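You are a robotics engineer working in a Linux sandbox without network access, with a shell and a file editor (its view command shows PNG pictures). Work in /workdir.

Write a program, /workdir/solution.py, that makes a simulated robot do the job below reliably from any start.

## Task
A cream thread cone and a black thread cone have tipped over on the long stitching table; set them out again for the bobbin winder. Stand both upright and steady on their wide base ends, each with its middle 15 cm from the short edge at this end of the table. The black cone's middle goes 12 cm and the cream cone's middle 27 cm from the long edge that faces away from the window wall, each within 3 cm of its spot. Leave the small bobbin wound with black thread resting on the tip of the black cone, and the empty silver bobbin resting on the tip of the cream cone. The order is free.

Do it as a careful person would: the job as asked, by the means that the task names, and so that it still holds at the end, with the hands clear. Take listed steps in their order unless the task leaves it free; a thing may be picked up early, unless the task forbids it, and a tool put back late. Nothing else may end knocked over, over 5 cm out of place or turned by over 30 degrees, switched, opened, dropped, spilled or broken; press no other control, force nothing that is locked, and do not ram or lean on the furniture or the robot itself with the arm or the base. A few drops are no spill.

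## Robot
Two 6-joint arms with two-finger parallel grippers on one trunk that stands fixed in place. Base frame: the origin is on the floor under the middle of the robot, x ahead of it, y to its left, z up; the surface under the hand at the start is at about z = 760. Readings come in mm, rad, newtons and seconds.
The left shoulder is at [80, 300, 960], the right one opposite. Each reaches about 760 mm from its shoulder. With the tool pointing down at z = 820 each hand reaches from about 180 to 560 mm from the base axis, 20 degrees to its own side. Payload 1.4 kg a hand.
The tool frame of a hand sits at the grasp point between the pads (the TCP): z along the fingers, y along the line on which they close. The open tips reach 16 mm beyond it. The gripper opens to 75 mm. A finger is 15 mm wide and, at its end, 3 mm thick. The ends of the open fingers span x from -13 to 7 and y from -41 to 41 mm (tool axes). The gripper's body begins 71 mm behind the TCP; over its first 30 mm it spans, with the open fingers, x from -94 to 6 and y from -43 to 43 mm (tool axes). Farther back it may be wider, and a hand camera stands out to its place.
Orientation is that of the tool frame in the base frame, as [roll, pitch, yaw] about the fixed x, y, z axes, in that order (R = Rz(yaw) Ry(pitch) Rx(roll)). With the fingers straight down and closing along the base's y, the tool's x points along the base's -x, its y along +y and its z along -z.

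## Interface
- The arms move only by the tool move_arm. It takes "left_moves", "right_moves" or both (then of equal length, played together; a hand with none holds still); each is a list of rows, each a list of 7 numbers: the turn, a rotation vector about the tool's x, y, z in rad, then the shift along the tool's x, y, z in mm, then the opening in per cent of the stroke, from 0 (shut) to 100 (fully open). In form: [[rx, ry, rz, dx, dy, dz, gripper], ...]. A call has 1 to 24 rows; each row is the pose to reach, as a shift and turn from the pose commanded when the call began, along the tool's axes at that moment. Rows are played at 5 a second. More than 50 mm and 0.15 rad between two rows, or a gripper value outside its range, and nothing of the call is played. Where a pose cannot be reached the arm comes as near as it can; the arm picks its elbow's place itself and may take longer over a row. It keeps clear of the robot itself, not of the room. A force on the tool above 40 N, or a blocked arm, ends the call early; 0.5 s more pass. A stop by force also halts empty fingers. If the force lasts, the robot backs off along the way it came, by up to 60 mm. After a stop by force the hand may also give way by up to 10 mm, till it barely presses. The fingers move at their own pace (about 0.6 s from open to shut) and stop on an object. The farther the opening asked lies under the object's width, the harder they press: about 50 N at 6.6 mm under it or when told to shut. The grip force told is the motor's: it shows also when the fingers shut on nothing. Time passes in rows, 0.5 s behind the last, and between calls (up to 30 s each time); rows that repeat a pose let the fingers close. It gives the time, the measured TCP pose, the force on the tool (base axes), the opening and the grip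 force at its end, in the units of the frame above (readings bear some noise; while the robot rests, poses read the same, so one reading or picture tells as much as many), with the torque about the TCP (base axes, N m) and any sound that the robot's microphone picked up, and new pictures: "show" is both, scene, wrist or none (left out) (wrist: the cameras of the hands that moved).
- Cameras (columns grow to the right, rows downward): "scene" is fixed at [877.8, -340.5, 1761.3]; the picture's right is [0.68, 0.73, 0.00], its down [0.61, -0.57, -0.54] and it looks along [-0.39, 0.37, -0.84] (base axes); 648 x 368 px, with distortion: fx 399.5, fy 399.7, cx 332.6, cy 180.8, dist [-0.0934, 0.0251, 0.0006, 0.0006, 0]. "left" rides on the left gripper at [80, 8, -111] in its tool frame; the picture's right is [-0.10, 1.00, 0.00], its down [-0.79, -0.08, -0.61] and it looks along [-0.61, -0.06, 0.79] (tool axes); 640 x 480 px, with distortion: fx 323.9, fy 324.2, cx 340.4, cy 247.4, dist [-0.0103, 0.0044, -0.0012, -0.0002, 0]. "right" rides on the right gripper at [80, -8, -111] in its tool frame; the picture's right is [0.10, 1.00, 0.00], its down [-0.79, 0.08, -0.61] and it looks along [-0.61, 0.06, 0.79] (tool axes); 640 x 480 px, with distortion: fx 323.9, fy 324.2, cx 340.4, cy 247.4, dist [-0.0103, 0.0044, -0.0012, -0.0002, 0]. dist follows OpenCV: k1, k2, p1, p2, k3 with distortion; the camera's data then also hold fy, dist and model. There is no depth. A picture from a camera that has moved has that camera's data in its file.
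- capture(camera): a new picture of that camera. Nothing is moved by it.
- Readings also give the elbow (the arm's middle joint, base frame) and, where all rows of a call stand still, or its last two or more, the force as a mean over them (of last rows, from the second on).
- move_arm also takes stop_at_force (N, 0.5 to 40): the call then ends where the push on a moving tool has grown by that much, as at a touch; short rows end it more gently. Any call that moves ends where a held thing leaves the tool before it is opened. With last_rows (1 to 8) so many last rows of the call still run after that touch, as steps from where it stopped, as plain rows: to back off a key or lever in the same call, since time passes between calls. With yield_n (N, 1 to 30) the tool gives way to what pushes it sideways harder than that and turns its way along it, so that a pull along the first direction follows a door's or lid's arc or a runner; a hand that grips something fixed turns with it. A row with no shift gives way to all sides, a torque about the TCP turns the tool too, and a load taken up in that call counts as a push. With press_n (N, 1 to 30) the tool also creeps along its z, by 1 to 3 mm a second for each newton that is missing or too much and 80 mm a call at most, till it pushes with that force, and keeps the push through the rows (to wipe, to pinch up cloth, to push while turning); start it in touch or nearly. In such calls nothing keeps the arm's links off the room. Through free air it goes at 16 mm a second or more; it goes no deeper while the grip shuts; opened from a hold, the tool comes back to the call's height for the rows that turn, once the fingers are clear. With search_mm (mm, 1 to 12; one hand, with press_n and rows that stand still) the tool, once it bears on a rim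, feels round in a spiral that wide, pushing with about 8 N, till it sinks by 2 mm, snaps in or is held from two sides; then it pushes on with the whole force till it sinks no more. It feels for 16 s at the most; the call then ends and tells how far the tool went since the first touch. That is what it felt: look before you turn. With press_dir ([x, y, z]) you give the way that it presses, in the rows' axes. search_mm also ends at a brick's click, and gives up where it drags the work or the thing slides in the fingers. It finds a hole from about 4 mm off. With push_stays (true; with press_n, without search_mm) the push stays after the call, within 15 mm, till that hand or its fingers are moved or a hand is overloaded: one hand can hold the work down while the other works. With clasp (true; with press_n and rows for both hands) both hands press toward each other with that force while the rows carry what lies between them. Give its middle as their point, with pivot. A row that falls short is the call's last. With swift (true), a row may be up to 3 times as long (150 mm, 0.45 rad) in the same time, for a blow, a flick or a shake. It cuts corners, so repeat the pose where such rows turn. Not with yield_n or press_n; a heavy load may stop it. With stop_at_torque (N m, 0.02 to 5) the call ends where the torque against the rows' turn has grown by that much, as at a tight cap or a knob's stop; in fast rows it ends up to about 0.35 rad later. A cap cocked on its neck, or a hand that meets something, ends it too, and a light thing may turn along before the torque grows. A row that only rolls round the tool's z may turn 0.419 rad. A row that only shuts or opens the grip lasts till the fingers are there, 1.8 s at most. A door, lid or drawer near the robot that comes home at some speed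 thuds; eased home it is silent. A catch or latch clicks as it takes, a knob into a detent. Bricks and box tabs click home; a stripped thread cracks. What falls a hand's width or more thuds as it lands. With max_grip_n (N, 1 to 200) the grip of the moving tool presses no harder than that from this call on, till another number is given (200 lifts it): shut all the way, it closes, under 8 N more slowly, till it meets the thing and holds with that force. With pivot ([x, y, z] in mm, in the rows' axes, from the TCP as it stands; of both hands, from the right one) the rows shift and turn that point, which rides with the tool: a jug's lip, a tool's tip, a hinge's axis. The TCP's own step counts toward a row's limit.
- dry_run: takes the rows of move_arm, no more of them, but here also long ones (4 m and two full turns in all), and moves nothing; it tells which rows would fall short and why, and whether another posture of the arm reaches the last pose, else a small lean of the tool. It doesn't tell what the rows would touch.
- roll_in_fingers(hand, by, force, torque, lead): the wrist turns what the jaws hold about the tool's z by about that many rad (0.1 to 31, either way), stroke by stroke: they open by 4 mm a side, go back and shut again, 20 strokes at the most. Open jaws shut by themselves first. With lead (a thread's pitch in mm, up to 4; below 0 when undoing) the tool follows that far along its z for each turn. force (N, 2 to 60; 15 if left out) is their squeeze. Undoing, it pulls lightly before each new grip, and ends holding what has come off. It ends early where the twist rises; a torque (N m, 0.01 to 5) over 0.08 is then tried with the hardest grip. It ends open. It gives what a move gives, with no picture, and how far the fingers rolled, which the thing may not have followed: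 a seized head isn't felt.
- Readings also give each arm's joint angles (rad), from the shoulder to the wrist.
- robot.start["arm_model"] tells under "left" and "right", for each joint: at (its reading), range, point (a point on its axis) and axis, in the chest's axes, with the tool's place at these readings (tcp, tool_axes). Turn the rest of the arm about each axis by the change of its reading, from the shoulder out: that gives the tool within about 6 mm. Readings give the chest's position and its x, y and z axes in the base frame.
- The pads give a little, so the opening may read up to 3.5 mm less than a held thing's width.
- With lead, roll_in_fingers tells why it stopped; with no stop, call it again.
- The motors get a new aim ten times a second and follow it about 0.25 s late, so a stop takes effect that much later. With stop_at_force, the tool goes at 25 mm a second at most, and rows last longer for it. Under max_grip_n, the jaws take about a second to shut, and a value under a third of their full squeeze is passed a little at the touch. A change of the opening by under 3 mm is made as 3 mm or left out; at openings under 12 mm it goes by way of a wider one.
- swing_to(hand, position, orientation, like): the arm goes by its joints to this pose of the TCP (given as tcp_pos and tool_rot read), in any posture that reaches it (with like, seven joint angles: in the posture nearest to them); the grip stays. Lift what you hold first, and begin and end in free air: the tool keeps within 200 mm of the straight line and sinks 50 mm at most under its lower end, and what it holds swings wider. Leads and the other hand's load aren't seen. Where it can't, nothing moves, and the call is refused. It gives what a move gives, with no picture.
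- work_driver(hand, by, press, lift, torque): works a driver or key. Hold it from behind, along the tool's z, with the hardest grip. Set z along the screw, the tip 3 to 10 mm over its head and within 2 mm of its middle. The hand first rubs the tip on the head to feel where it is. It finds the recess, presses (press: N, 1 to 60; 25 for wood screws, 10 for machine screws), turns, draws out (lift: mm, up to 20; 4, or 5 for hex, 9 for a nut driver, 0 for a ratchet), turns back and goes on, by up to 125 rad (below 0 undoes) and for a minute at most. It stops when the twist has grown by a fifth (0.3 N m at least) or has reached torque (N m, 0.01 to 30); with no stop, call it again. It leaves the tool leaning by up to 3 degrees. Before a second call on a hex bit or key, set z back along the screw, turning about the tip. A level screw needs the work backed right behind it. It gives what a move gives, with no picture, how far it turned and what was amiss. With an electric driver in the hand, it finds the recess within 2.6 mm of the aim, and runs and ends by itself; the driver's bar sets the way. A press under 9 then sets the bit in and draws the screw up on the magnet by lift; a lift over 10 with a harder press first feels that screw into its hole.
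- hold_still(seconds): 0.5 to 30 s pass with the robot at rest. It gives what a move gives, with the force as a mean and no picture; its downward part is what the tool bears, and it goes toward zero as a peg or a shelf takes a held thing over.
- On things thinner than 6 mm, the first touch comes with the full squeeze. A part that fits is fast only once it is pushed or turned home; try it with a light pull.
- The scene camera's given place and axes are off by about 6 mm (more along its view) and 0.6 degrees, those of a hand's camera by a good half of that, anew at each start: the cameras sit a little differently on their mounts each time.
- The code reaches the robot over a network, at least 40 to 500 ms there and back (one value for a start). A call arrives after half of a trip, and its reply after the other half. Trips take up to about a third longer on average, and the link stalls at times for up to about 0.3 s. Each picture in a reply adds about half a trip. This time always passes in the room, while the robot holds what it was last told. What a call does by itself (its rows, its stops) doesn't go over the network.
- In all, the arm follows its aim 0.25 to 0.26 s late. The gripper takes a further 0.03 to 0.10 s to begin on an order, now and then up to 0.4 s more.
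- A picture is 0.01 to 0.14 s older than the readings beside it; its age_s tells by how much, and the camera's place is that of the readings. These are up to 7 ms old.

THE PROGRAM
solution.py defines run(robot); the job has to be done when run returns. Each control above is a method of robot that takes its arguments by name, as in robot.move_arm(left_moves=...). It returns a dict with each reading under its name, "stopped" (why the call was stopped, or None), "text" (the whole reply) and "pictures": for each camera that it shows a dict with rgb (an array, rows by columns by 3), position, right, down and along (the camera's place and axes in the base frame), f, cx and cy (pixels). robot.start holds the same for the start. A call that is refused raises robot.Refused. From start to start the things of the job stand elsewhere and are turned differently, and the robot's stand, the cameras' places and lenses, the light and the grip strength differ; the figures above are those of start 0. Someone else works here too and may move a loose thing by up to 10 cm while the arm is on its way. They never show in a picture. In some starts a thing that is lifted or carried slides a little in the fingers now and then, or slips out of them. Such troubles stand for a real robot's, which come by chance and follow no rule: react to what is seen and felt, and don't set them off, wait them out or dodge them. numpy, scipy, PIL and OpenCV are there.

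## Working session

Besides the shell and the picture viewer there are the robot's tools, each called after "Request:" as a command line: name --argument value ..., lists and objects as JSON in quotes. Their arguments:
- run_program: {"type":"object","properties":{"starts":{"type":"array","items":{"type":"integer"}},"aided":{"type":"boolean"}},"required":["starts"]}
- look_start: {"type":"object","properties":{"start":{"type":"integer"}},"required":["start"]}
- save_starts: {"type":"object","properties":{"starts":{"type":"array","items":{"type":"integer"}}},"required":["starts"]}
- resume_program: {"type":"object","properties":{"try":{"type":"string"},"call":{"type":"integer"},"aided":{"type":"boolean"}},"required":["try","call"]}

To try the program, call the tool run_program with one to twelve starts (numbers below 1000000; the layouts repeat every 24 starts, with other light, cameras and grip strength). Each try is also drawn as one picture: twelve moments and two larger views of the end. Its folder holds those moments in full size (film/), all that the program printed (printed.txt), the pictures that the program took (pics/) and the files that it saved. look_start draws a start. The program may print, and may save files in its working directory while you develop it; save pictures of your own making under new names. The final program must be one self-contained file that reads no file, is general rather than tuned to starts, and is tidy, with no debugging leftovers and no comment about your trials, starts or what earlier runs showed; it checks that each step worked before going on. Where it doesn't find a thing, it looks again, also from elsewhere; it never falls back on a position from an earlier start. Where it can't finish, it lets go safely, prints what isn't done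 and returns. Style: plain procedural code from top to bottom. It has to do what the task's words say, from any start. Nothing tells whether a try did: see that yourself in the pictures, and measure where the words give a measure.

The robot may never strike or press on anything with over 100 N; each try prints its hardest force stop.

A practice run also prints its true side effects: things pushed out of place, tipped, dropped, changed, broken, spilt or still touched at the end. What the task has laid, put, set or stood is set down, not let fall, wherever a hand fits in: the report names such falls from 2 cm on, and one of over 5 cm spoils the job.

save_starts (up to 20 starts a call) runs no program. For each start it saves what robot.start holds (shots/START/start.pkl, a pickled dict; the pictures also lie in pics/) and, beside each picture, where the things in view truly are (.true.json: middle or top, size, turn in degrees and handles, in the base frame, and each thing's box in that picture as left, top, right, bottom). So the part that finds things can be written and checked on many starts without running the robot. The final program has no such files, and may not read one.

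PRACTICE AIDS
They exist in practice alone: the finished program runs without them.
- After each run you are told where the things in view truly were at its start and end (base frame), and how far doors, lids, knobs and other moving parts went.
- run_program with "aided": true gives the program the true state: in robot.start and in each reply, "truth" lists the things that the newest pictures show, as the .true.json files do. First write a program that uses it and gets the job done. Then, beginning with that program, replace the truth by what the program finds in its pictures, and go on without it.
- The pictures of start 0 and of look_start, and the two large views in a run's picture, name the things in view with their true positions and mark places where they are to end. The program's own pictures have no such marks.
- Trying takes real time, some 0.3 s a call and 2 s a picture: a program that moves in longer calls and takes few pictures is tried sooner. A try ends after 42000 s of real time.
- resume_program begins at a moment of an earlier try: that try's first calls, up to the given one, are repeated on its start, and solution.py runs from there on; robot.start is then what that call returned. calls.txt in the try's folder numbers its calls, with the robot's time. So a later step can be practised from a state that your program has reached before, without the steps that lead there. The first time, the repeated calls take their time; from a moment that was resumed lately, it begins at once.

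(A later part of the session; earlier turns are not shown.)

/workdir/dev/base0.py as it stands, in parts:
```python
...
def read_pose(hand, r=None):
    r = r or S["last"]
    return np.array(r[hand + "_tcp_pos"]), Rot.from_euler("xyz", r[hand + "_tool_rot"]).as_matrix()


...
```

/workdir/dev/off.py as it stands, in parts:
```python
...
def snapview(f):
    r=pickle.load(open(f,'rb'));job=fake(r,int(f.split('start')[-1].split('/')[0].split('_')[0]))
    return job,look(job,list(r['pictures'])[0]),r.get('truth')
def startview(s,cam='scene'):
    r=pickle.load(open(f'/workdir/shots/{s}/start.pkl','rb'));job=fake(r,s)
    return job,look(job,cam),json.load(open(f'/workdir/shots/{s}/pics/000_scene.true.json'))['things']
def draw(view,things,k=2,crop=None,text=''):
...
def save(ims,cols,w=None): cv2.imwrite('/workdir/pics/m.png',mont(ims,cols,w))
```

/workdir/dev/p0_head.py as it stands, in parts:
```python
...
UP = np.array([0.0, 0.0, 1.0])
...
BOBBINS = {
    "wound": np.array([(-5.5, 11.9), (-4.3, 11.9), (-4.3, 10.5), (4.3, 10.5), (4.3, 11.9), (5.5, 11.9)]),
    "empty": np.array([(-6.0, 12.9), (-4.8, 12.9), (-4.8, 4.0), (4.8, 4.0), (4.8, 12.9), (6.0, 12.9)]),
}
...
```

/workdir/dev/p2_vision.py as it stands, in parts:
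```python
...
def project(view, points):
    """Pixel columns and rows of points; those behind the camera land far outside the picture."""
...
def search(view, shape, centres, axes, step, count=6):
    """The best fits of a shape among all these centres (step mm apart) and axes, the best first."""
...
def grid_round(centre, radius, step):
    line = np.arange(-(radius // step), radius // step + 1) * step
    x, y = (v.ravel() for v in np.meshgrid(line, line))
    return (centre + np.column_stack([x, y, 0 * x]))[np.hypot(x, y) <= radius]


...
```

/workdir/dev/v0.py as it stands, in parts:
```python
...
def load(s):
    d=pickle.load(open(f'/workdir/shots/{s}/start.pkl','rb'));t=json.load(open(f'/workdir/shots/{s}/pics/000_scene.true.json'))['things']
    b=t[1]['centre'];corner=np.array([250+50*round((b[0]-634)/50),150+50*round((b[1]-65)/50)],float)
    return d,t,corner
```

```bash
cd /workdir; cat dev/dbg.py dev/e4.py dev/off.py dev/show.py dev/t1.py dev/t3.py
```

```text
import pickle, time
np.set_printoptions(precision=1, suppress=True, linewidth=220)
_D = SimpleNamespace(n=0, job=None)


def log(*a):
    with open("log.txt", "a") as f:
        print(f"[{_D.job.reply['time_s']:.0f}]" if _D.job else "", *a, file=f)


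def snap(job, cam, tag=""):
    r = {**job.reply, **job.robot.capture(camera=cam)}
    pickle.dump(r, open(f"snap{_D.n:03d}_{cam}_{tag}.pkl", "wb"))
    _D.n += 1
    return r


_follow = follow


def follow(job, hand, poses, pace=30.0, **o):
    _D.job = job
    try:
        _follow(job, hand, poses, pace, **o)
    finally:
        r = job.reply
        ex = {a: b for a, b in r.items() if not a.startswith(("left_", "right_", "chest", "left joints", "right joints")) and a not in ("pictures", "truth", "text", "taken", "time_s", "stopped")}
        p, R = read_pose(job, hand)
        log("   mv", hand, len(poses), "at", p, "defl", p - job.aim[hand][0], "F", r[hand + "_force"], "op", r[hand + "_opening"], r[hand + "_grasp_force"], ("EXTRA", ex) if ex else "")

def truth(job, name, near):
    r = snap(job, "scene")
    t = sorted([x for x in r["truth"] if x["name"] == name], key=lambda x: np.linalg.norm(np.array(x["centre"][:2]) - near[:2]))[0]
    log("TRUE", t["name"], t["centre"], t["yaw"], t["tilt"])
    return np.array(t["centre"])


def run(robot):
    d = np.radians
    job = SimpleNamespace(robot=robot, reply=robot.start, opening={h: STROKE for h in SIDE}, load={h: None for h in SIDE}, clutter=np.zeros((0, 4)))
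    _D.job = job
    job.aim = {h: read_pose(job, h) for h in SIDE}
    T = robot.start["truth"]
    b = T[1]["centre"]
    job.corner = np.array([250 + 50 * round((b[0] - 634) / 50), 150 + 50 * round((b[1] - 65) / 50), 760.0])
    job.table_axes = np.diag([1.0, -1, 1])
    job.rail = balls(np.vstack([on_table(job, *RAIL_POST, np.arange(0, 450, 20.0)), on_table(job, np.arange(100, 600, 25.0), RAIL_POST[1], 450)]), 25)
    ax = np.array([-np.sin(d(96)), 0, np.cos(d(96))])
    job.cones = {n: SimpleNamespace(shape=CONE, centre=np.array(T[i]["centre"]), axis=ax) for i, n in enumerate(("cream", "black"))}
    job.bobbins = [SimpleNamespace(shape=BOBBINS[k], centre=np.array([t for t in T if t["name"] == n][0]["centre"]), axis=UP, name=n) for k, n in (("empty", "empty bobbin"), ("wound", "bobbin"))]
    for h in SIDE:
        park(job, h)
    snap(job, "scene", "parked")
    for name, h in (("cream", "right"), ("black", "left")):
        cone = job.cones[name]
        g = cone.centre + ax * 14 + 3 * UP
        R = tool_axes(0, d(45))
        v = g + [-70, 30 * SIDE[h], 130]
        travel(job, h, v, tool_axes(bearing(h, v), d(25))); snap(job, h, "view")
        cone.centre = truth(job, "thread cone", cone.centre); g = cone.centre + ax * 14 + 3 * UP
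        travel(job, h, g + [-40, 0, 65], R); snap(job, h, "hover")
        glide(job, h, g + [0, 0, 25], R)
        glide(job, h, g, R, within=3); snap(job, h, "at")
        set_fingers(job, h, 0, max_grip_n=40)
        job.load[h] = in_tool(cone, g, R)
        del job.cones[name]
        rise(job, h, 30); snap(job, h, "held")
        truth(job, "thread cone", cone.centre)
        spot = on_table(job, *SPOTS[name], 62.5)
        best = max(((room_at(job, h, spot - tool_axes(d(y), d(-51)) @ job.load[h].centre, tool_axes(d(y), d(-51)), 75, obstacles(job, h), job.load[h], (0, 30, 70)), y) for y in range(-180, 180, 5)), key=lambda e: (min(e[0], 30), e[1] * SIDE[h] > 0, -abs(e[1])))
        log("best", best)
        R = tool_axes(d(best[1]), d(-51)); p = spot - R @ job.load[h].centre
        travel(job, h, p + 28 * UP, R); snap(job, h, "heldup")
        log("expected", placed(job.load[h], *read_pose(job, h)).centre)
        truth(job, "thread cone", spot)
        touch_down(job, h, p, R)
        truth(job, "thread cone", spot)
        relax(job, h)
        set_fingers(job, h, 75); job.load[h] = None
        rise(job, h, 75); snap(job, h, "stood")
        job.cones[name] = SimpleNamespace(shape=CONE, centre=truth(job, "thread cone", spot), axis=UP)
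        park(job, h)
    for bob, name, h in zip(list(job.bobbins), ("cream", "black"), ("right", "left")):
        bob.centre = truth(job, bob.name, bob.centre)
        set_fingers(job, h, 48)
        off = np.array([0, 0, 10.5])
        lean = d(15)
        best = max(((room_at(job, h, bob.centre - tool_axes(d(y), lean) @ off, tool_axes(d(y), lean), 48, obstacles(job, h, [bob]), None, (0, 30, 70)), y) for y in range(-180, 180, 5)), key=lambda e: (min(e[0], 30), -abs(d(e[1]) - bearing(h, bob.centre))))
        log("best", best)
        R = tool_axes(d(best[1]), lean); p = bob.centre - R @ off
        travel(job, h, p + 45 * UP, R); snap(job, h, "bhover")
        glide(job, h, p + 18 * UP, R, within=2); snap(job, h, "blow")
        touch_down(job, h, p, R); snap(job, h, "btouch")
        relax(job, h); snap(job, h, "brelax")
        set_fingers(job, h, 0, max_grip_n=20); snap(job, h, "bshut")
        truth(job, bob.name, bob.centre)
        job.load[h] = in_tool(bob, p, R); job.bobbins.remove(bob) if job.bobbins[0] is bob else job.bobbins.pop()
        rise(job, h, 30); snap(job, h, "bheld")
        log("expected", placed(job.load[h], *read_pose(job, h)).centre)
        truth(job, bob.name, bob.centre)
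        top = job.cones[name].centre + (63 + 6) * UP
        for y in (-50, 50, 0):
            R = tool_axes(bearing(h, top) + d(y), lean + d(5) * (y != 0)); p = top - R @ off
            try:
                travel(job, h, p + 35 * UP, R); snap(job, h, "thover")
            except Setback as e:
                log(e); continue
            log("expected", placed(job.load[h], *read_pose(job, h)).centre)
            c = truth(job, bob.name, top)
        p = read_pose(job, h)[0] + top - c
        glide(job, h, p + 10 * UP, R, within=1.5); snap(job, h, "tlow")
        c = truth(job, bob.name, top)
        p = read_pose(job, h)[0] + top - c
        touch_down(job, h, p, R); snap(job, h, "ttouch")
        truth(job, bob.name, top)
        relax(job, h)
        set_fingers(job, h, 50); job.load[h] = None
        truth(job, bob.name, top)
        rise(job, h, 40); snap(job, h, "tdone")
        bob.centre = truth(job, bob.name, top); job.bobbins.insert(0, bob)
        park(job, h)
    snap(job, "scene", "end")
import sys,glob,pickle,json,time
sys.path.insert(0,'/workdir/dev')
from mont import mont
import os
for _p in ('p0_head','p1_motion','p2_vision','p3_find','p4_job'):
    if os.path.exists(f'/workdir/dev/{_p}.py'): exec(compile(open(f'/workdir/dev/{_p}.py').read(),_p,'exec'))
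np.set_printoptions(precision=1,suppress=True,linewidth=220)
NS=SimpleNamespace
def true_corner(s):
    t=json.load(open(f'/workdir/shots/{s%24}/pics/000_scene.true.json'))['things']
    b=t[1]['centre'];return np.array([250+50*round((b[0]-634)/50),150+50*round((b[1]-65)/50),760.])
def fake(r,s):
    job=NS(reply=r,robot=NS(capture=lambda camera:r),mount={h:np.zeros(3) for h in SIDE},corner=true_corner(s),table_axes=np.diag([1.,-1,1]),cones={},bobbins=[],clutter=np.zeros((0,4)))
    job.mount=r.get('mount',job.mount)
    job.rail=balls(np.vstack([on_table(job,*RAIL_POST,np.arange(0,450,20.0)),on_table(job,np.arange(100,900,20.0),RAIL_POST[1],450)]),25)
    return job
def snapview(f):
    r=pickle.load(open(f,'rb'));job=fake(r,int(f.split('start')[-1].split('/')[0].split('_')[0]))
    return job,look(job,list(r['pictures'])[0]),r.get('truth')
def startview(s,cam='scene'):
    r=pickle.load(open(f'/workdir/shots/{s}/start.pkl','rb'));job=fake(r,s)
    return job,look(job,cam),json.load(open(f'/workdir/shots/{s}/pics/000_scene.true.json'))['things']
def draw(view,things,k=2,crop=None,text=''):
    im=view.rgb[...,::-1].copy()
    e=view.hidden-cv2.erode(view.hidden,np.ones((3,3),np.uint8));im[e>0]=(255,128,0)
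    im=cv2.resize(im,None,fx=k,fy=k,interpolation=cv2.INTER_CUBIC)
    for t,c in zip(things,[(0,0,255),(0,200,0),(255,0,255),(0,200,255)]*5):
        for p in outline_in_picture(view,t)[1]: cv2.circle(im,tuple(np.round(((p+.5)*k-.5)).astype(int).tolist()),1,c,-1)
    if crop is not None:
        im=cv2.getRectSubPix(im,(int(crop[2]*k),int(crop[3]*k)),(float(crop[0]*k),float(crop[1]*k)))
    cv2.putText(im,text,(4,14),0,0.5,(255,0,0),1)
    return im
def save(ims,cols,w=None): cv2.imwrite('/workdir/pics/m.png',mont(ims,cols,w))
import sys,pickle,glob,cv2
sys.path.insert(0,'/workdir/dev');from mont import mont
cols,w=int(sys.argv[1]),int(sys.argv[2]);fs=sys.argv[3:];crop=None
if fs[0].startswith('crop='): crop=list(map(int,fs.pop(0)[5:].split(',')))
ims=[]
for f in fs:
    r=pickle.load(open(f,'rb'));i=list(r['pictures'].values())[0]['rgb'][...,::-1].copy()
    if crop: i=i[crop[1]:crop[3],crop[0]:crop[2]]
    i=mont([i],1,w);cv2.putText(i,f.split('start')[-1][:-4].replace('snap',''),(5,15),0,0.45,(0,0,255),1);ims.append(i)
cv2.imwrite('/workdir/pics/m.png',mont(ims,cols))
from off import *
ims=[];out=[]
for f in sorted(glob.glob('/workdir/runs/00[78]_start*/snap*')):
    tag=f.split('_')[-1][:-4]
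    if tag not in ('view','hover','stood','thover','tlow','ttouch'): continue
    job,v,T=snapview(f)
    t=min([x for x in T if x['name']=='thread cone'],key=lambda x:np.linalg.norm(x['centre'][:2]-v.hand[:2]-([50,0] if tag in('view','hover') else [0,0])))
    c=np.array(t['centre']);t0=time.time()
    axes=[UP] if t['tilt']<30 else [lying_axis(a) for a in np.radians(np.arange(-20,21,5))]
    r=search(v,CONE,grid_round(c,65,4),axes,4,2)
    b=r[0]
    out.append((f,b))

    if 'start13' in f and tag!='tlow' and len(ims)<12: ims.append(draw(v,[b],2,(*project(v,b.centre+10*b.axis),150,220),f[-20:]))
pickle.dump(out,open('/workdir/dev/conefits.pkl','wb'))
save(ims,6)
from off import *
ims=[];errs=[]
for s in range(int(sys.argv[1]),int(sys.argv[2])):
    job,v,T=startview(s);t0=time.time()
    c,ax=table_in(v);e=c-job.corner;job.corner,job.table_axes=c,ax
    t1=time.time()
    r=search(v,CONE,table_grid(job,27,5),[lying_axis(a) for a in np.radians(np.arange(0,360,6))],5,6)+search(v,CONE,table_grid(job,62.5,5),[UP],5,4)
    r.sort(key=lambda t:-t.merit)
    txt='';fp=[]
    for n,t in zip(('cream','black'),T):
        m=[x for x in r if np.linalg.norm((x.centre-e-t['centre'])[:2])<15 and x.axis[0]<-.7]
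        if m: x=m[0];txt+=f" | {x.score:.2f} {thread_colour(v,x)} {(x.dbg*100).astype(int)} {(x.centre-e-t['centre'])[:2].round().astype(int)}"
        else: txt+=' | MISS'
    fp=[x for x in r if min(np.linalg.norm((x.centre-e-t['centre'])[:2]) for t in T[:2])>15 and thread_colour(v,x)]
    print(s,e[:2].round().astype(int),round(np.degrees(ax[0,1]),1),txt,'FP',[f'{x.score:.2f}' for x in fp[:2]],'%.1f %.1f'%(t1-t0,time.time()-t1),flush=True)
```

```bash
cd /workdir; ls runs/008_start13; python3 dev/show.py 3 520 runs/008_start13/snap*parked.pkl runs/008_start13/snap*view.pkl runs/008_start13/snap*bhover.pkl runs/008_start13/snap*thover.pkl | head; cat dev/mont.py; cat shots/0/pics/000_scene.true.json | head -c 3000
```

```text
calls.txt
film.png
log.txt
printed.txt
snap000_scene_parked.pkl
snap001_right_view.pkl
snap002_scene_.pkl
snap003_right_hover.pkl
snap004_right_at.pkl
snap005_right_held.pkl
snap006_scene_.pkl
snap007_right_heldup.pkl
snap008_scene_.pkl
snap009_scene_.pkl
snap010_right_stood.pkl
snap011_scene_.pkl
snap012_left_view.pkl
snap013_scene_.pkl
snap014_left_hover.pkl
snap015_left_at.pkl
snap016_left_held.pkl
snap017_scene_.pkl
snap018_left_heldup.pkl
snap019_scene_.pkl
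snap020_scene_.pkl
snap021_left_stood.pkl
snap022_scene_.pkl
snap023_scene_.pkl
snap024_right_bhover.pkl
snap025_right_blow.pkl
snap026_right_btouch.pkl
snap027_right_brelax.pkl
snap028_right_bshut.pkl
snap029_scene_.pkl
snap030_right_bheld.pkl
snap031_scene_.pkl
snap032_right_thover.pkl
snap033_scene_.pkl
snap034_right_thover.pkl
snap035_scene_.pkl
snap036_right_thover.pkl
snap037_scene_.pkl
snap038_right_tlow.pkl
snap039_scene_.pkl
snap040_right_ttouch.pkl
snap041_scene_.pkl
snap042_scene_.pkl
snap043_right_tdone.pkl
snap044_scene_.pkl
snap045_scene_.pkl
snap046_left_bhover.pkl
snap047_left_blow.pkl
snap048_left_btouch.pkl
snap049_left_brelax.pkl
snap050_left_bshut.pkl
snap051_scene_.pkl
snap052_left_bheld.pkl
snap053_scene_.pkl
snap054_left_thover.pkl
snap055_scene_.pkl
snap056_left_thover.pkl
snap057_scene_.pkl
snap058_left_thover.pkl
snap059_scene_.pkl
snap060_left_tlow.pkl
snap061_scene_.pkl
snap062_left_ttouch.pkl
snap063_scene_.pkl
snap064_scene_.pkl
snap065_left_tdone.pkl
snap066_scene_.pkl
snap067_scene_end.pkl
solution.py
import sys,cv2,numpy as np
def mont(ims,cols,w=None):
    w=w or ims[0].shape[1]
    ims=[cv2.resize(i,(w,int(round(i.shape[0]*w/i.shape[1]))),interpolation=cv2.INTER_AREA if w<i.shape[1] else cv2.INTER_CUBIC) for i in ims]
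    h=max(i.shape[0] for i in ims)
    ims=[cv2.copyMakeBorder(i,0,h-i.shape[0],0,0,0) for i in ims]
    while len(ims)%cols: ims.append(ims[0]*0)
    return np.vstack([np.hstack(ims[k:k+cols]) for k in range(0,len(ims),cols)])
if __name__=='__main__':
    # mont.py cols width [crop=x0,y0,x1,y1] files...
    cols,w=int(sys.argv[1]),int(sys.argv[2]);fs=sys.argv[3:];crop=None
    if fs[0].startswith('crop='): crop=list(map(int,fs.pop(0)[5:].split(',')))
    ims=[]
    for f in fs:
        i=cv2.imread(f)
        if crop: i=i[crop[1]:crop[3],crop[0]:crop[2]]
        i=mont([i],1,w)
        cv2.putText(i,f.split('/')[-1][:-4],(5,15),0,0.5,(0,0,255),1);ims.append(i)
    cv2.imwrite('/workdir/pics/m.png',mont(ims,cols))
{"time_s": 0.0, "things": [{"name": "thread cone", "centre": [633.0, -50.0, 787.0], "size": [66.0, 66.0, 125.0], "yaw": -90.0, "tilt": 96, "foot_top_z": [739.0, 835.0], "box": [328, 243, 375, 288]}, {"name": "thread cone", "centre": [634.0, 65.0, 787.0], "size": [66.0, 66.0, 125.0], "yaw": -90.0, "tilt": 96, "foot_top_z": [742.0, 832.0], "box": [359, 217, 405, 259]}, {"name": "empty bobbin", "centre": [517.0, -350.0, 766.0], "size": [26.0, 25.0, 12.0], "yaw": -13.0, "tilt": 0, "foot_top_z": [760.0, 772.0], "box": [222, 304, 234, 316]}, {"name": "bobbin", "centre": [395.0, -58.0, 765.0], "size": [24.0, 24.0, 11.0], "yaw": 120.0, "tilt": 0, "foot_top_z": [760.0, 771.0], "box": [283, 203, 291, 212]}]}
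```

View /workdir/start0/pics/000_scene.png

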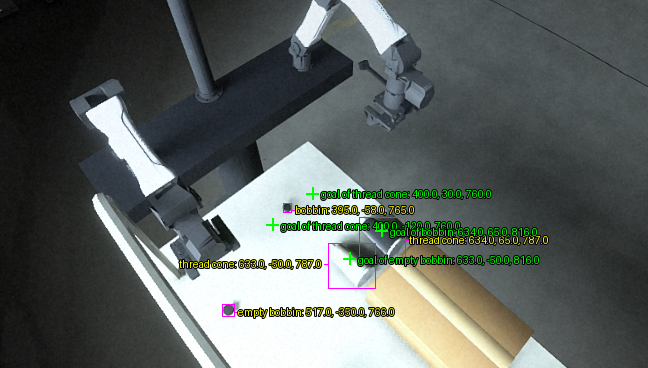

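View /workdir/pics/m.png

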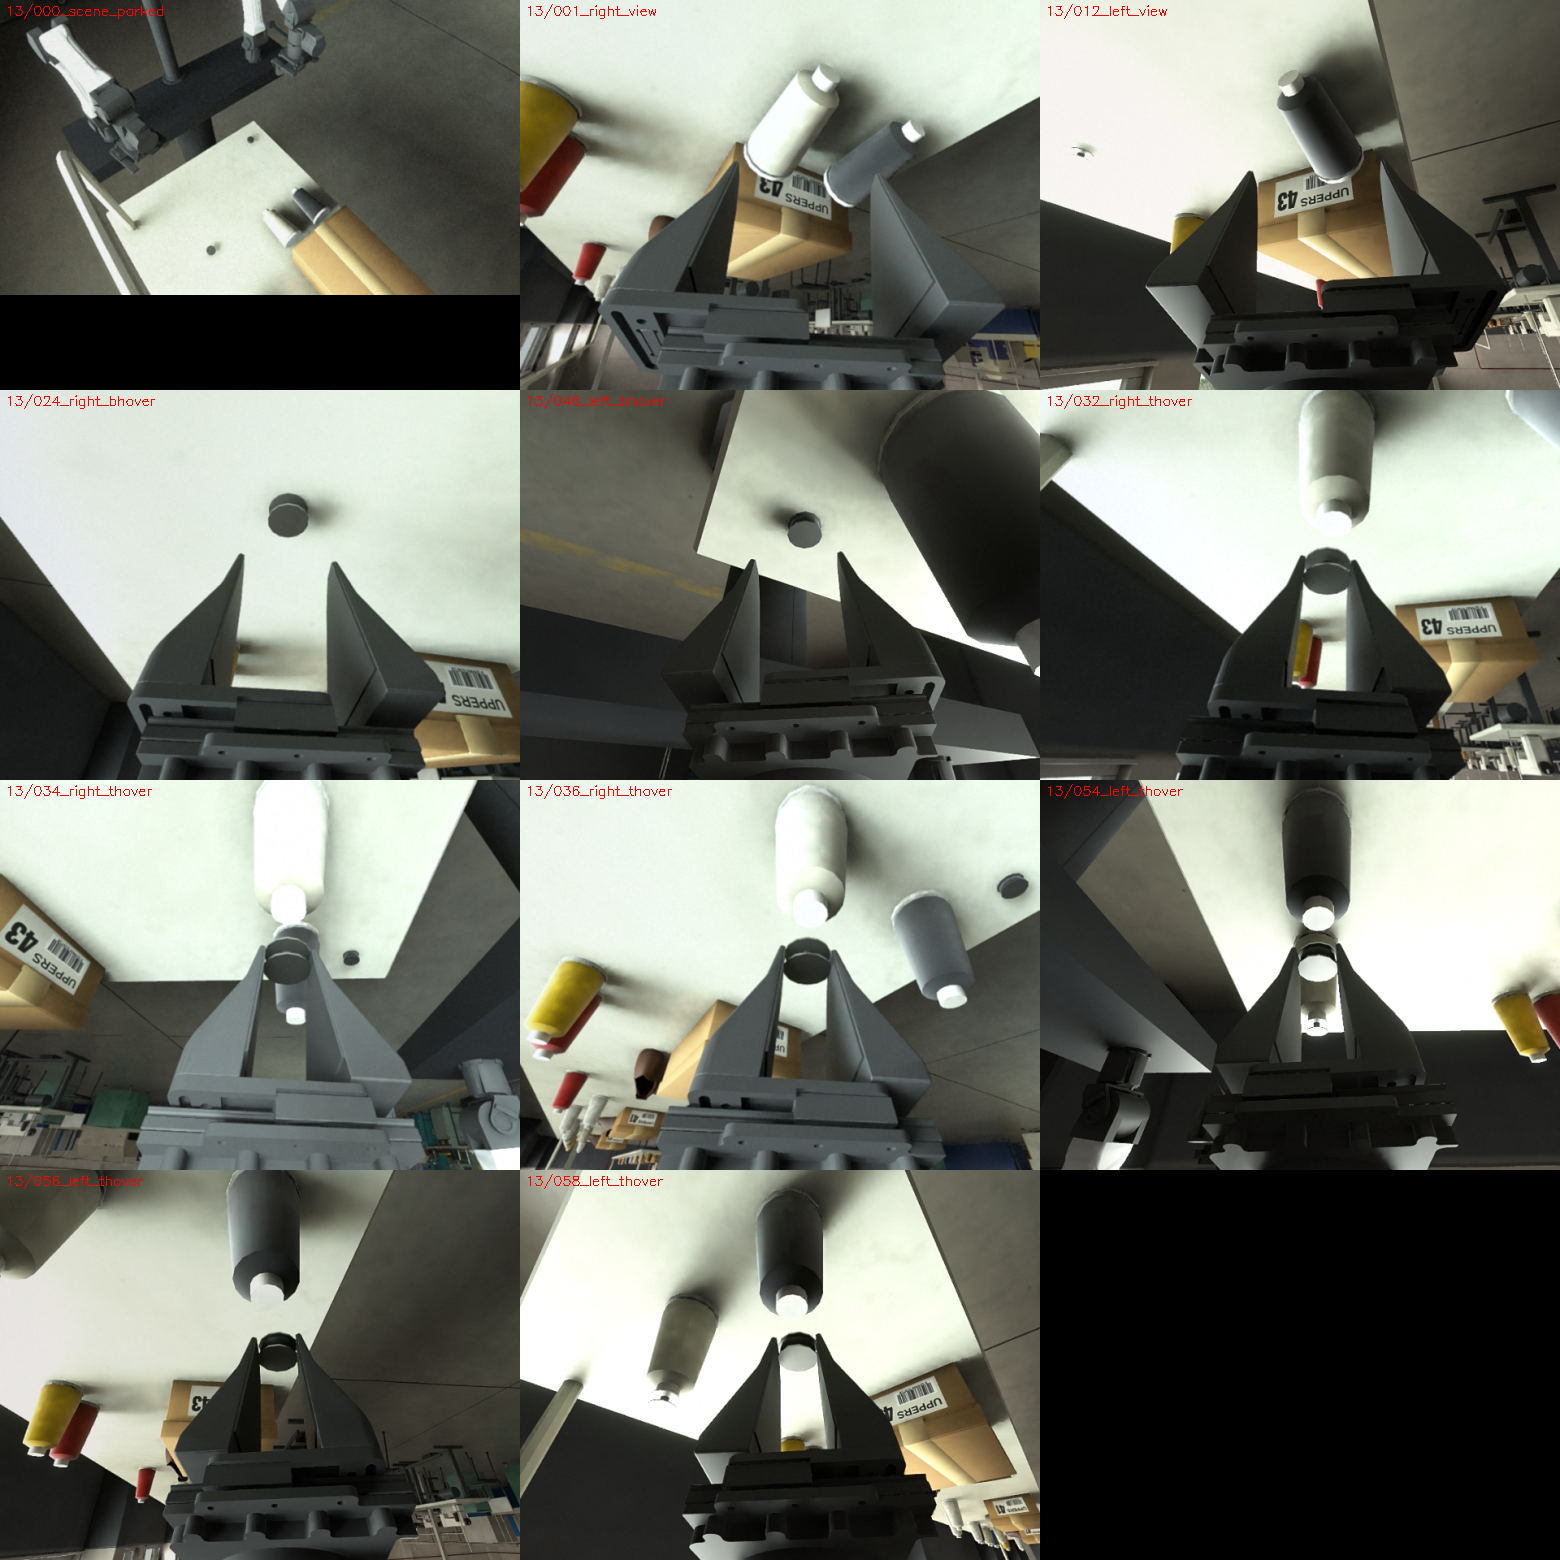

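```bash
cd /workdir/dev; export OMP_NUM_THREADS=1 OPENBLAS_NUM_THREADS=1; cat > t4.py <<'E'
from off import *
ims=[];out=[]
for f in sorted(glob.glob('/workdir/runs/00[78]_start*/snap*')):
    tag=f.split('_')[-1][:-4]
    if tag not in ('bhover','blow','btouch'): continue
    job,v,T=snapview(f)
    kind='empty' if 'right' in f else 'wound'
    tt=[x for x in T if x['name']==('empty bobbin' if kind=='empty' else 'bobbin')]
    if not tt: print(f,'no truth');continue
    c=np.array(tt[0]['centre']);t0=time.time()
    res={k:search(v,BOBBINS[k],grid_round(c,60,2),[UP],2,2)[0] for k in BOBBINS}
    b=res[kind]
    print(f[-38:],kind,' '.join(f"{k} {r.score:.2f} {r.centre-c}" for k,r in res.items()),'%.1f'%(time.time()-t0))
    out.append((f,b))
    if tag!='blow': ims.append(draw(v,[b],3,(*project(v,b.centre),90,90),f.split('start')[1][:2]+tag+kind))
save(ims[:28],7,220)
E
python3 t4.py
```

```text
ns/007_start3/snap024_right_bhover.pkl empty wound 0.65 [-6.  -2.3  0.3] empty 0.77 [  2.1  -1.2 -10.8] 1.9
runs/007_start3/snap025_right_blow.pkl empty wound 0.61 [-5.  -1.2 -1.7] empty 0.75 [  3.3   0.1 -11. ] 1.9
ns/007_start3/snap026_right_btouch.pkl empty wound 0.58 [-5.  -0.1 -2.5] empty 0.68 [  3.6   1.3 -10.4] 1.9
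uns/007_start3/snap046_left_bhover.pkl wound wound 0.58 [-2.  -9.2 -0.8] empty 0.63 [  3.6 -15.5 -11. ] 1.8
/runs/007_start3/snap047_left_blow.pkl wound wound 0.56 [-1.2 -8.  -0.2] empty 0.62 [  4.  -13.9  -8.3] 1.9
uns/007_start3/snap048_left_btouch.pkl wound wound 0.52 [-2.  -7.2 -1.3] empty 0.56 [  4.1 -13.9  -9.3] 2.6
s/008_start11/snap024_right_bhover.pkl empty wound 0.66 [-8.8 -6.   3.7] empty 0.77 [ 2.8  0.3 -8. ] 1.8
uns/008_start11/snap025_right_blow.pkl empty wound 0.38 [-6.4 -3.7  0.4] empty 0.41 [-2.  -2.1 -2.4] 1.1
s/008_start11/snap026_right_btouch.pkl empty wound 0.16 [-13.2  21.9  -1.4] empty 0.15 [-12.2  12.9   0.2] 1.8
s/008_start13/snap024_right_bhover.pkl empty wound 0.72 [-10.1   5.3   9.6] empty 0.86 [-2.2  7.  -1.1] 1.9
uns/008_start13/snap025_right_blow.pkl empty wound 0.70 [-10.    5.7   8. ] empty 0.85 [-1.9  7.5 -0.7] 1.9
s/008_start13/snap026_right_btouch.pkl empty wound 0.64 [-9.7  5.7  6.3] empty 0.76 [-1.4  7.5 -1.2] 2.0
ns/008_start13/snap046_left_bhover.pkl wound wound 0.69 [ -7.5 -12.6  -6.6] empty 0.78 [-15.5 -17.1 -17.7] 2.0
runs/008_start13/snap047_left_blow.pkl wound wound 0.68 [ -8.3 -11.5  -7.2] empty 0.76 [-16.2 -15.9 -16.2] 2.0
ns/008_start13/snap048_left_btouch.pkl wound wound 0.61 [ -7.6 -10.5  -7.7] empty 0.68 [-15.8 -15.1 -16. ] 1.9
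s/008_start27/snap024_right_bhover.pkl empty wound 0.71 [-6.6 -4.4  8.4] empty 0.85 [ 1.6 -3.5 -2.2] 1.8
uns/008_start27/snap025_right_blow.pkl empty wound 0.70 [-5.4 -3.5  7. ] empty 0.84 [ 2.9 -2.5 -1.8] 1.9
s/008_start27/snap026_right_btouch.pkl empty wound 0.60 [-4.8 -2.9  4.7] empty 0.73 [ 3.6 -1.8 -2.5] 1.9
ns/008_start27/snap046_left_bhover.pkl wound wound 0.60 [  1.3 -13.6  -3. ] empty 0.65 [  6.9 -19.9 -13.1] 1.9
runs/008_start27/snap047_left_blow.pkl wound wound 0.53 [  1.9 -11.2  -2.7] empty 0.57 [  7.2 -17.3 -10.6] 1.9
ns/008_start27/snap048_left_btouch.pkl wound wound 0.52 [  0.5 -11.8  -3.3] empty 0.55 [  6.5 -18.5 -11. ] 1.9
s/008_start35/snap024_right_bhover.pkl empty wound 0.68 [-11.9  -0.9   5.3] empty 0.81 [-4.1  0.2 -5.5] 1.9
uns/008_start35/snap025_right_blow.pkl empty wound 0.68 [-10.9  -2.4   3.1] empty 0.82 [-2.9 -1.3 -5.9] 1.8
s/008_start35/snap026_right_btouch.pkl empty wound 0.61 [-10.2  -1.    1.3] empty 0.73 [-2.2  0.2 -6.3] 1.9
ns/008_start35/snap046_left_bhover.pkl wound wound 0.48 [ 6.6  9.3 -9.7] empty 0.51 [ 11.5   4.6 -19. ] 1.8
runs/008_start35/snap047_left_blow.pkl wound wound 0.47 [ 8.   6.8 -9.9] empty 0.25 [-7.1 23.5 -2.6] 1.8
ns/008_start35/snap048_left_btouch.pkl wound wound 0.25 [ 9.6  5.4 -2.3] empty 0.24 [-14.6  30.3   0.3] 1.8
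s/008_start37/snap024_right_bhover.pkl empty wound 0.70 [-14.1  -2.7  13.4] empty 0.83 [-0.9 -1.3  1.6] 1.8
uns/008_start37/snap025_right_blow.pkl empty wound 0.68 [-14.6  -2.9  11.7] empty 0.80 [-2.3 -1.5  3. ] 1.2
s/008_start37/snap026_right_btouch.pkl empty wound 0.65 [-14.7  -2.    9.8] empty 0.80 [-2.5 -0.7  2.5] 1.9
s/008_start51/snap024_right_bhover.pkl empty wound 0.71 [-5.3 -3.5  2.8] empty 0.84 [ 2.9 -2.4 -8.3] 1.8
uns/008_start51/snap025_right_blow.pkl empty wound 0.69 [-4.2 -2.5  1.7] empty 0.84 [ 4.4 -1.2 -7.3] 1.8
s/008_start51/snap026_right_btouch.pkl empty wound 0.64 [-4.1 -1.6 -0.4] empty 0.75 [ 4.5 -0.3 -8.1] 1.8
```

View /workdir/pics/m.png

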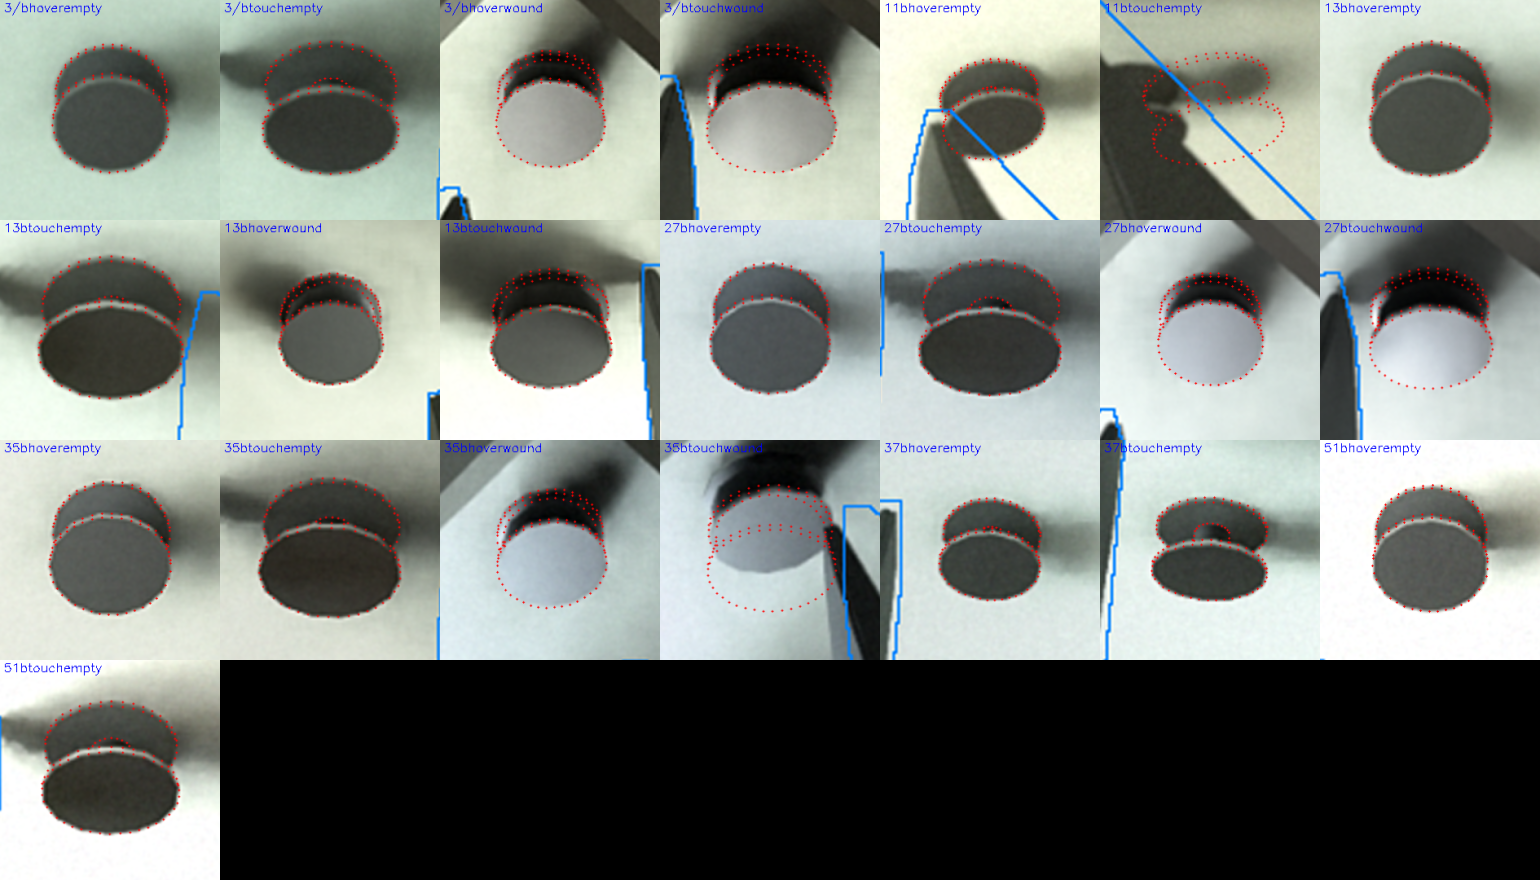

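```bash
cd /workdir/dev; export OMP_NUM_THREADS=1 OPENBLAS_NUM_THREADS=1; cat > t5.py <<'E'
from off import *
ims=[]
for f in sorted(glob.glob('/workdir/runs/00[78]_start*/snap*')):
    tag=f.split('_')[-1][:-4]
    if tag in ('bshut','bheld','ttouch'):
        r=pickle.load(open(f,'rb'));h='right' if 'right' in f else 'left'
        print(f[-38:],r[h+'_opening'],r[h+'_grasp_force'])
    if tag not in ('bshut','bheld','ttouch','tlow','tdone') or not any(k in f for k in ('start13','start27')): continue
    job,v,T=snapview(f)
    c=project(v,v.hand+read_pose(job,h)[1]@[0,0,12])
    ims.append(draw(v,[],3,(c[0],c[1]-10,110,130),f.split('start')[1][:2]+tag))
save(ims,5,310)
E
python3 t5.py
```

```text
uns/007_start3/snap028_right_bshut.pkl 24.8 17.1
uns/007_start3/snap030_right_bheld.pkl 24.8 17.1
ns/007_start3/snap040_right_ttouch.pkl 24.8 17.1
runs/007_start3/snap050_left_bshut.pkl 23.0 16.9
runs/007_start3/snap052_left_bheld.pkl 23.0 16.8
uns/007_start3/snap062_left_ttouch.pkl 23.0 16.8
ns/008_start11/snap028_right_bshut.pkl 0.0 20.7
ns/008_start11/snap030_right_bheld.pkl 0.0 21.0
ns/008_start13/snap028_right_bshut.pkl 24.9 17.0
ns/008_start13/snap030_right_bheld.pkl 24.9 17.1
s/008_start13/snap040_right_ttouch.pkl 24.9 17.5
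uns/008_start13/snap050_left_bshut.pkl 22.7 15.6
uns/008_start13/snap052_left_bheld.pkl 22.7 16.0
ns/008_start13/snap062_left_ttouch.pkl 22.7 15.8
ns/008_start27/snap028_right_bshut.pkl 24.8 16.9
ns/008_start27/snap030_right_bheld.pkl 24.8 16.6
s/008_start27/snap040_right_ttouch.pkl 24.8 17.2
uns/008_start27/snap050_left_bshut.pkl 23.0 15.9
uns/008_start27/snap052_left_bheld.pkl 23.0 16.2
ns/008_start27/snap062_left_ttouch.pkl 23.0 16.6
ns/008_start35/snap028_right_bshut.pkl 25.1 16.5
ns/008_start35/snap030_right_bheld.pkl 25.1 16.6
s/008_start35/snap040_right_ttouch.pkl 25.1 17.0
uns/008_start35/snap050_left_bshut.pkl 0.0 0.1
uns/008_start35/snap052_left_bheld.pkl 0.0 0.0
ns/008_start37/snap028_right_bshut.pkl 0.0 45.5
ns/008_start37/snap030_right_bheld.pkl 0.0 45.6
ns/008_start51/snap028_right_bshut.pkl 24.8 16.4
```

View /workdir/pics/m.png

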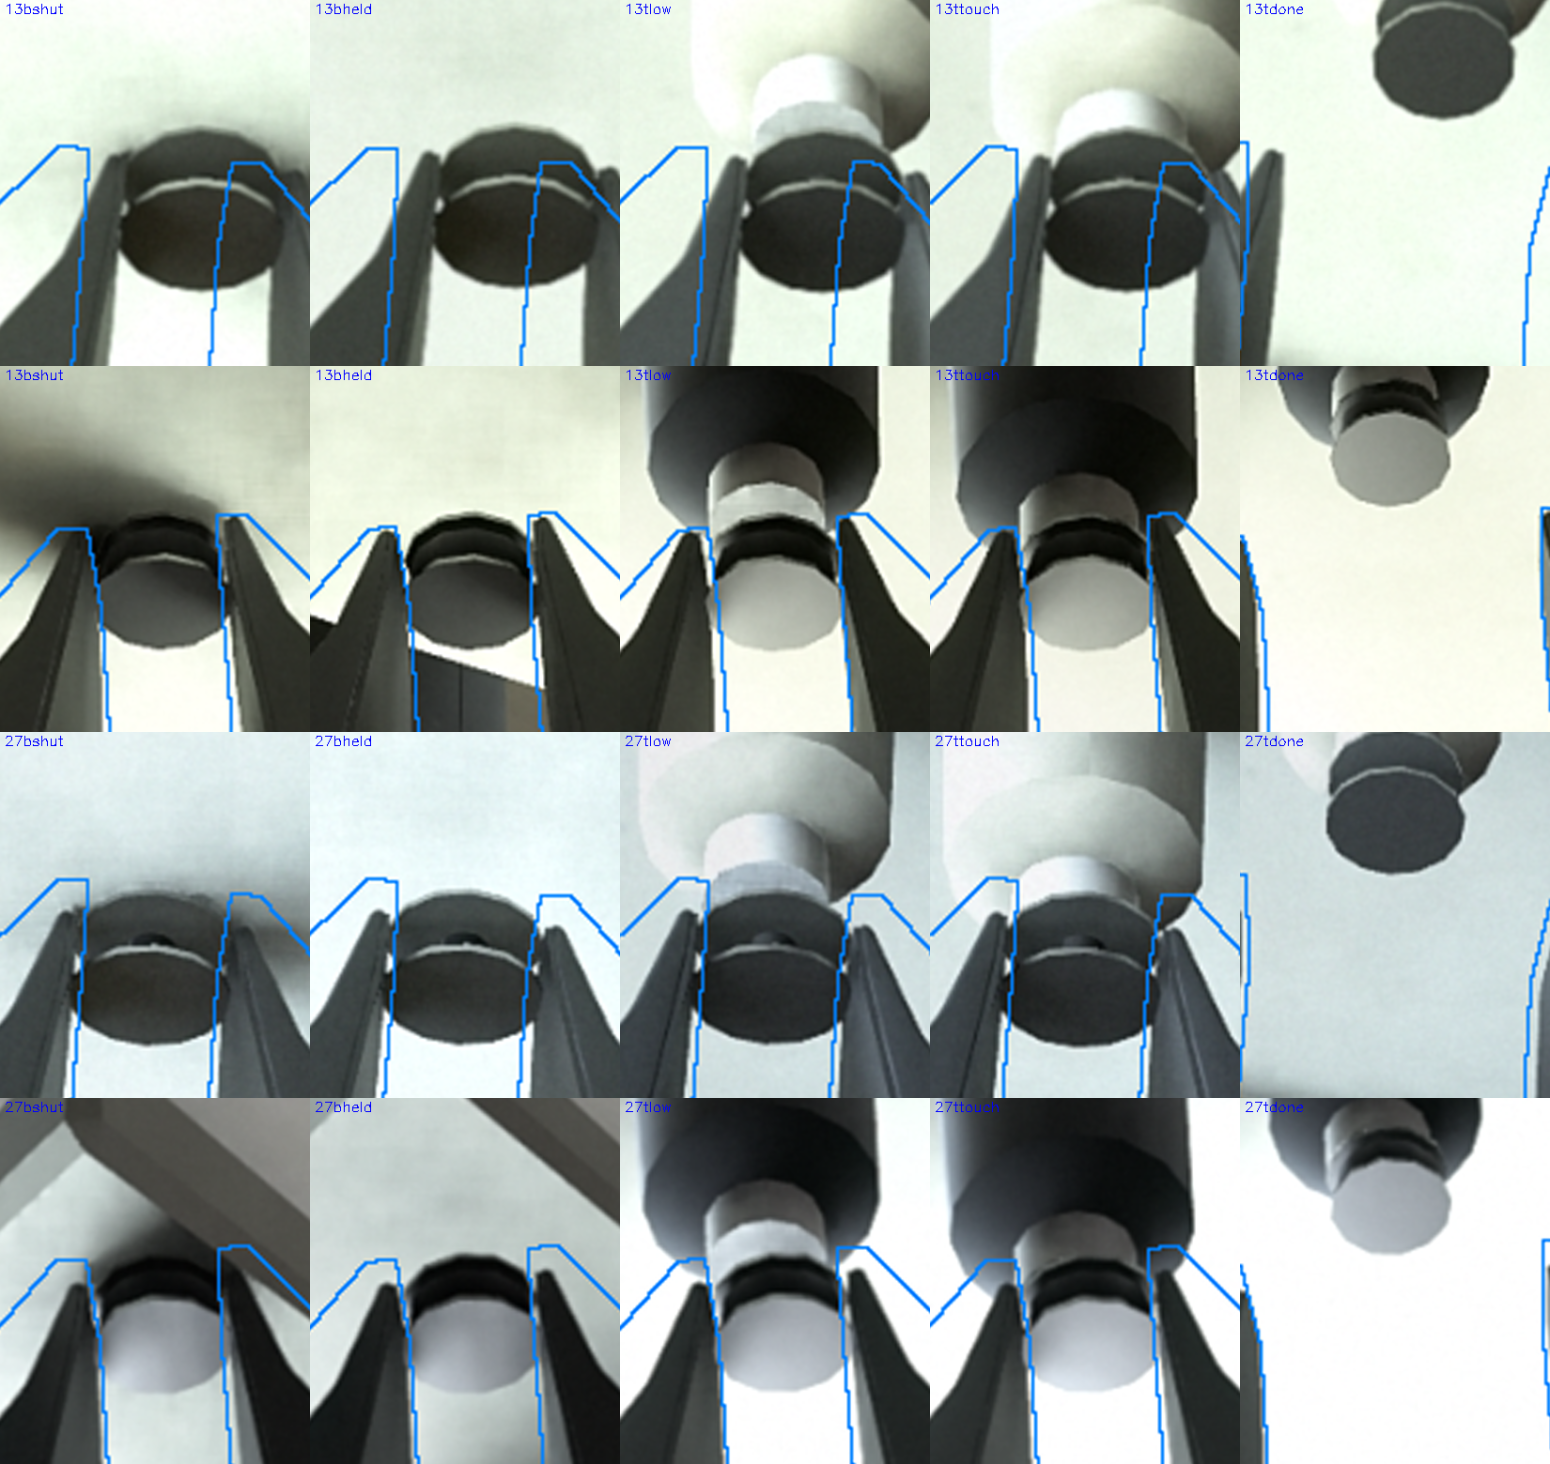

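```bash
cd /workdir/dev; export OMP_NUM_THREADS=1 OPENBLAS_NUM_THREADS=1; cat > t6.py <<'E'
from off import *
ims=[]
TIP=np.array([(7,0,16),(7,3,16),(7,0,-4),(7,6.5,-4),(-9,0,16),(-9,3,16),(-17,0,-4)])
for s in (0,1,2,3,4,5,6,7):
  for h in ('right','left'):
    job,v,T=startview(s,h);p,R=read_pose(job,h)
    for side in (1,-1):
        pts=project(v,p+((TIP+[0,37.5,0])*[1,side,1])@R.T)
        c=pts[0];k=5
        im=cv2.resize(cv2.getRectSubPix(v.rgb[...,::-1].copy(),(64,64),(float(c[0]),float(c[1]+12))),None,fx=k,fy=k,interpolation=cv2.INTER_CUBIC)
        for i,q in enumerate(pts): 
            u=((q-[c[0],c[1]+12]+32)*k).astype(int);cv2.circle(im,tuple(u.tolist()),2,(0,0,255),-1);cv2.putText(im,str(i),tuple(u.tolist()),0,.4,(0,255,255))
        ims.append(im)
save(ims[:24],8,200)
import json
print({(t['name'],tuple(t['size'])) for s in range(40) for t in json.load(open(f'/workdir/shots/{s}/pics/000_scene.true.json'))['things']})
E
python3 t6.py
```

```text
{('bobbin', (24.0, 24.0, 11.0)), ('empty bobbin', (26.0, 25.0, 12.0)), ('thread cone', (66.0, 66.0, 125.0))}
```

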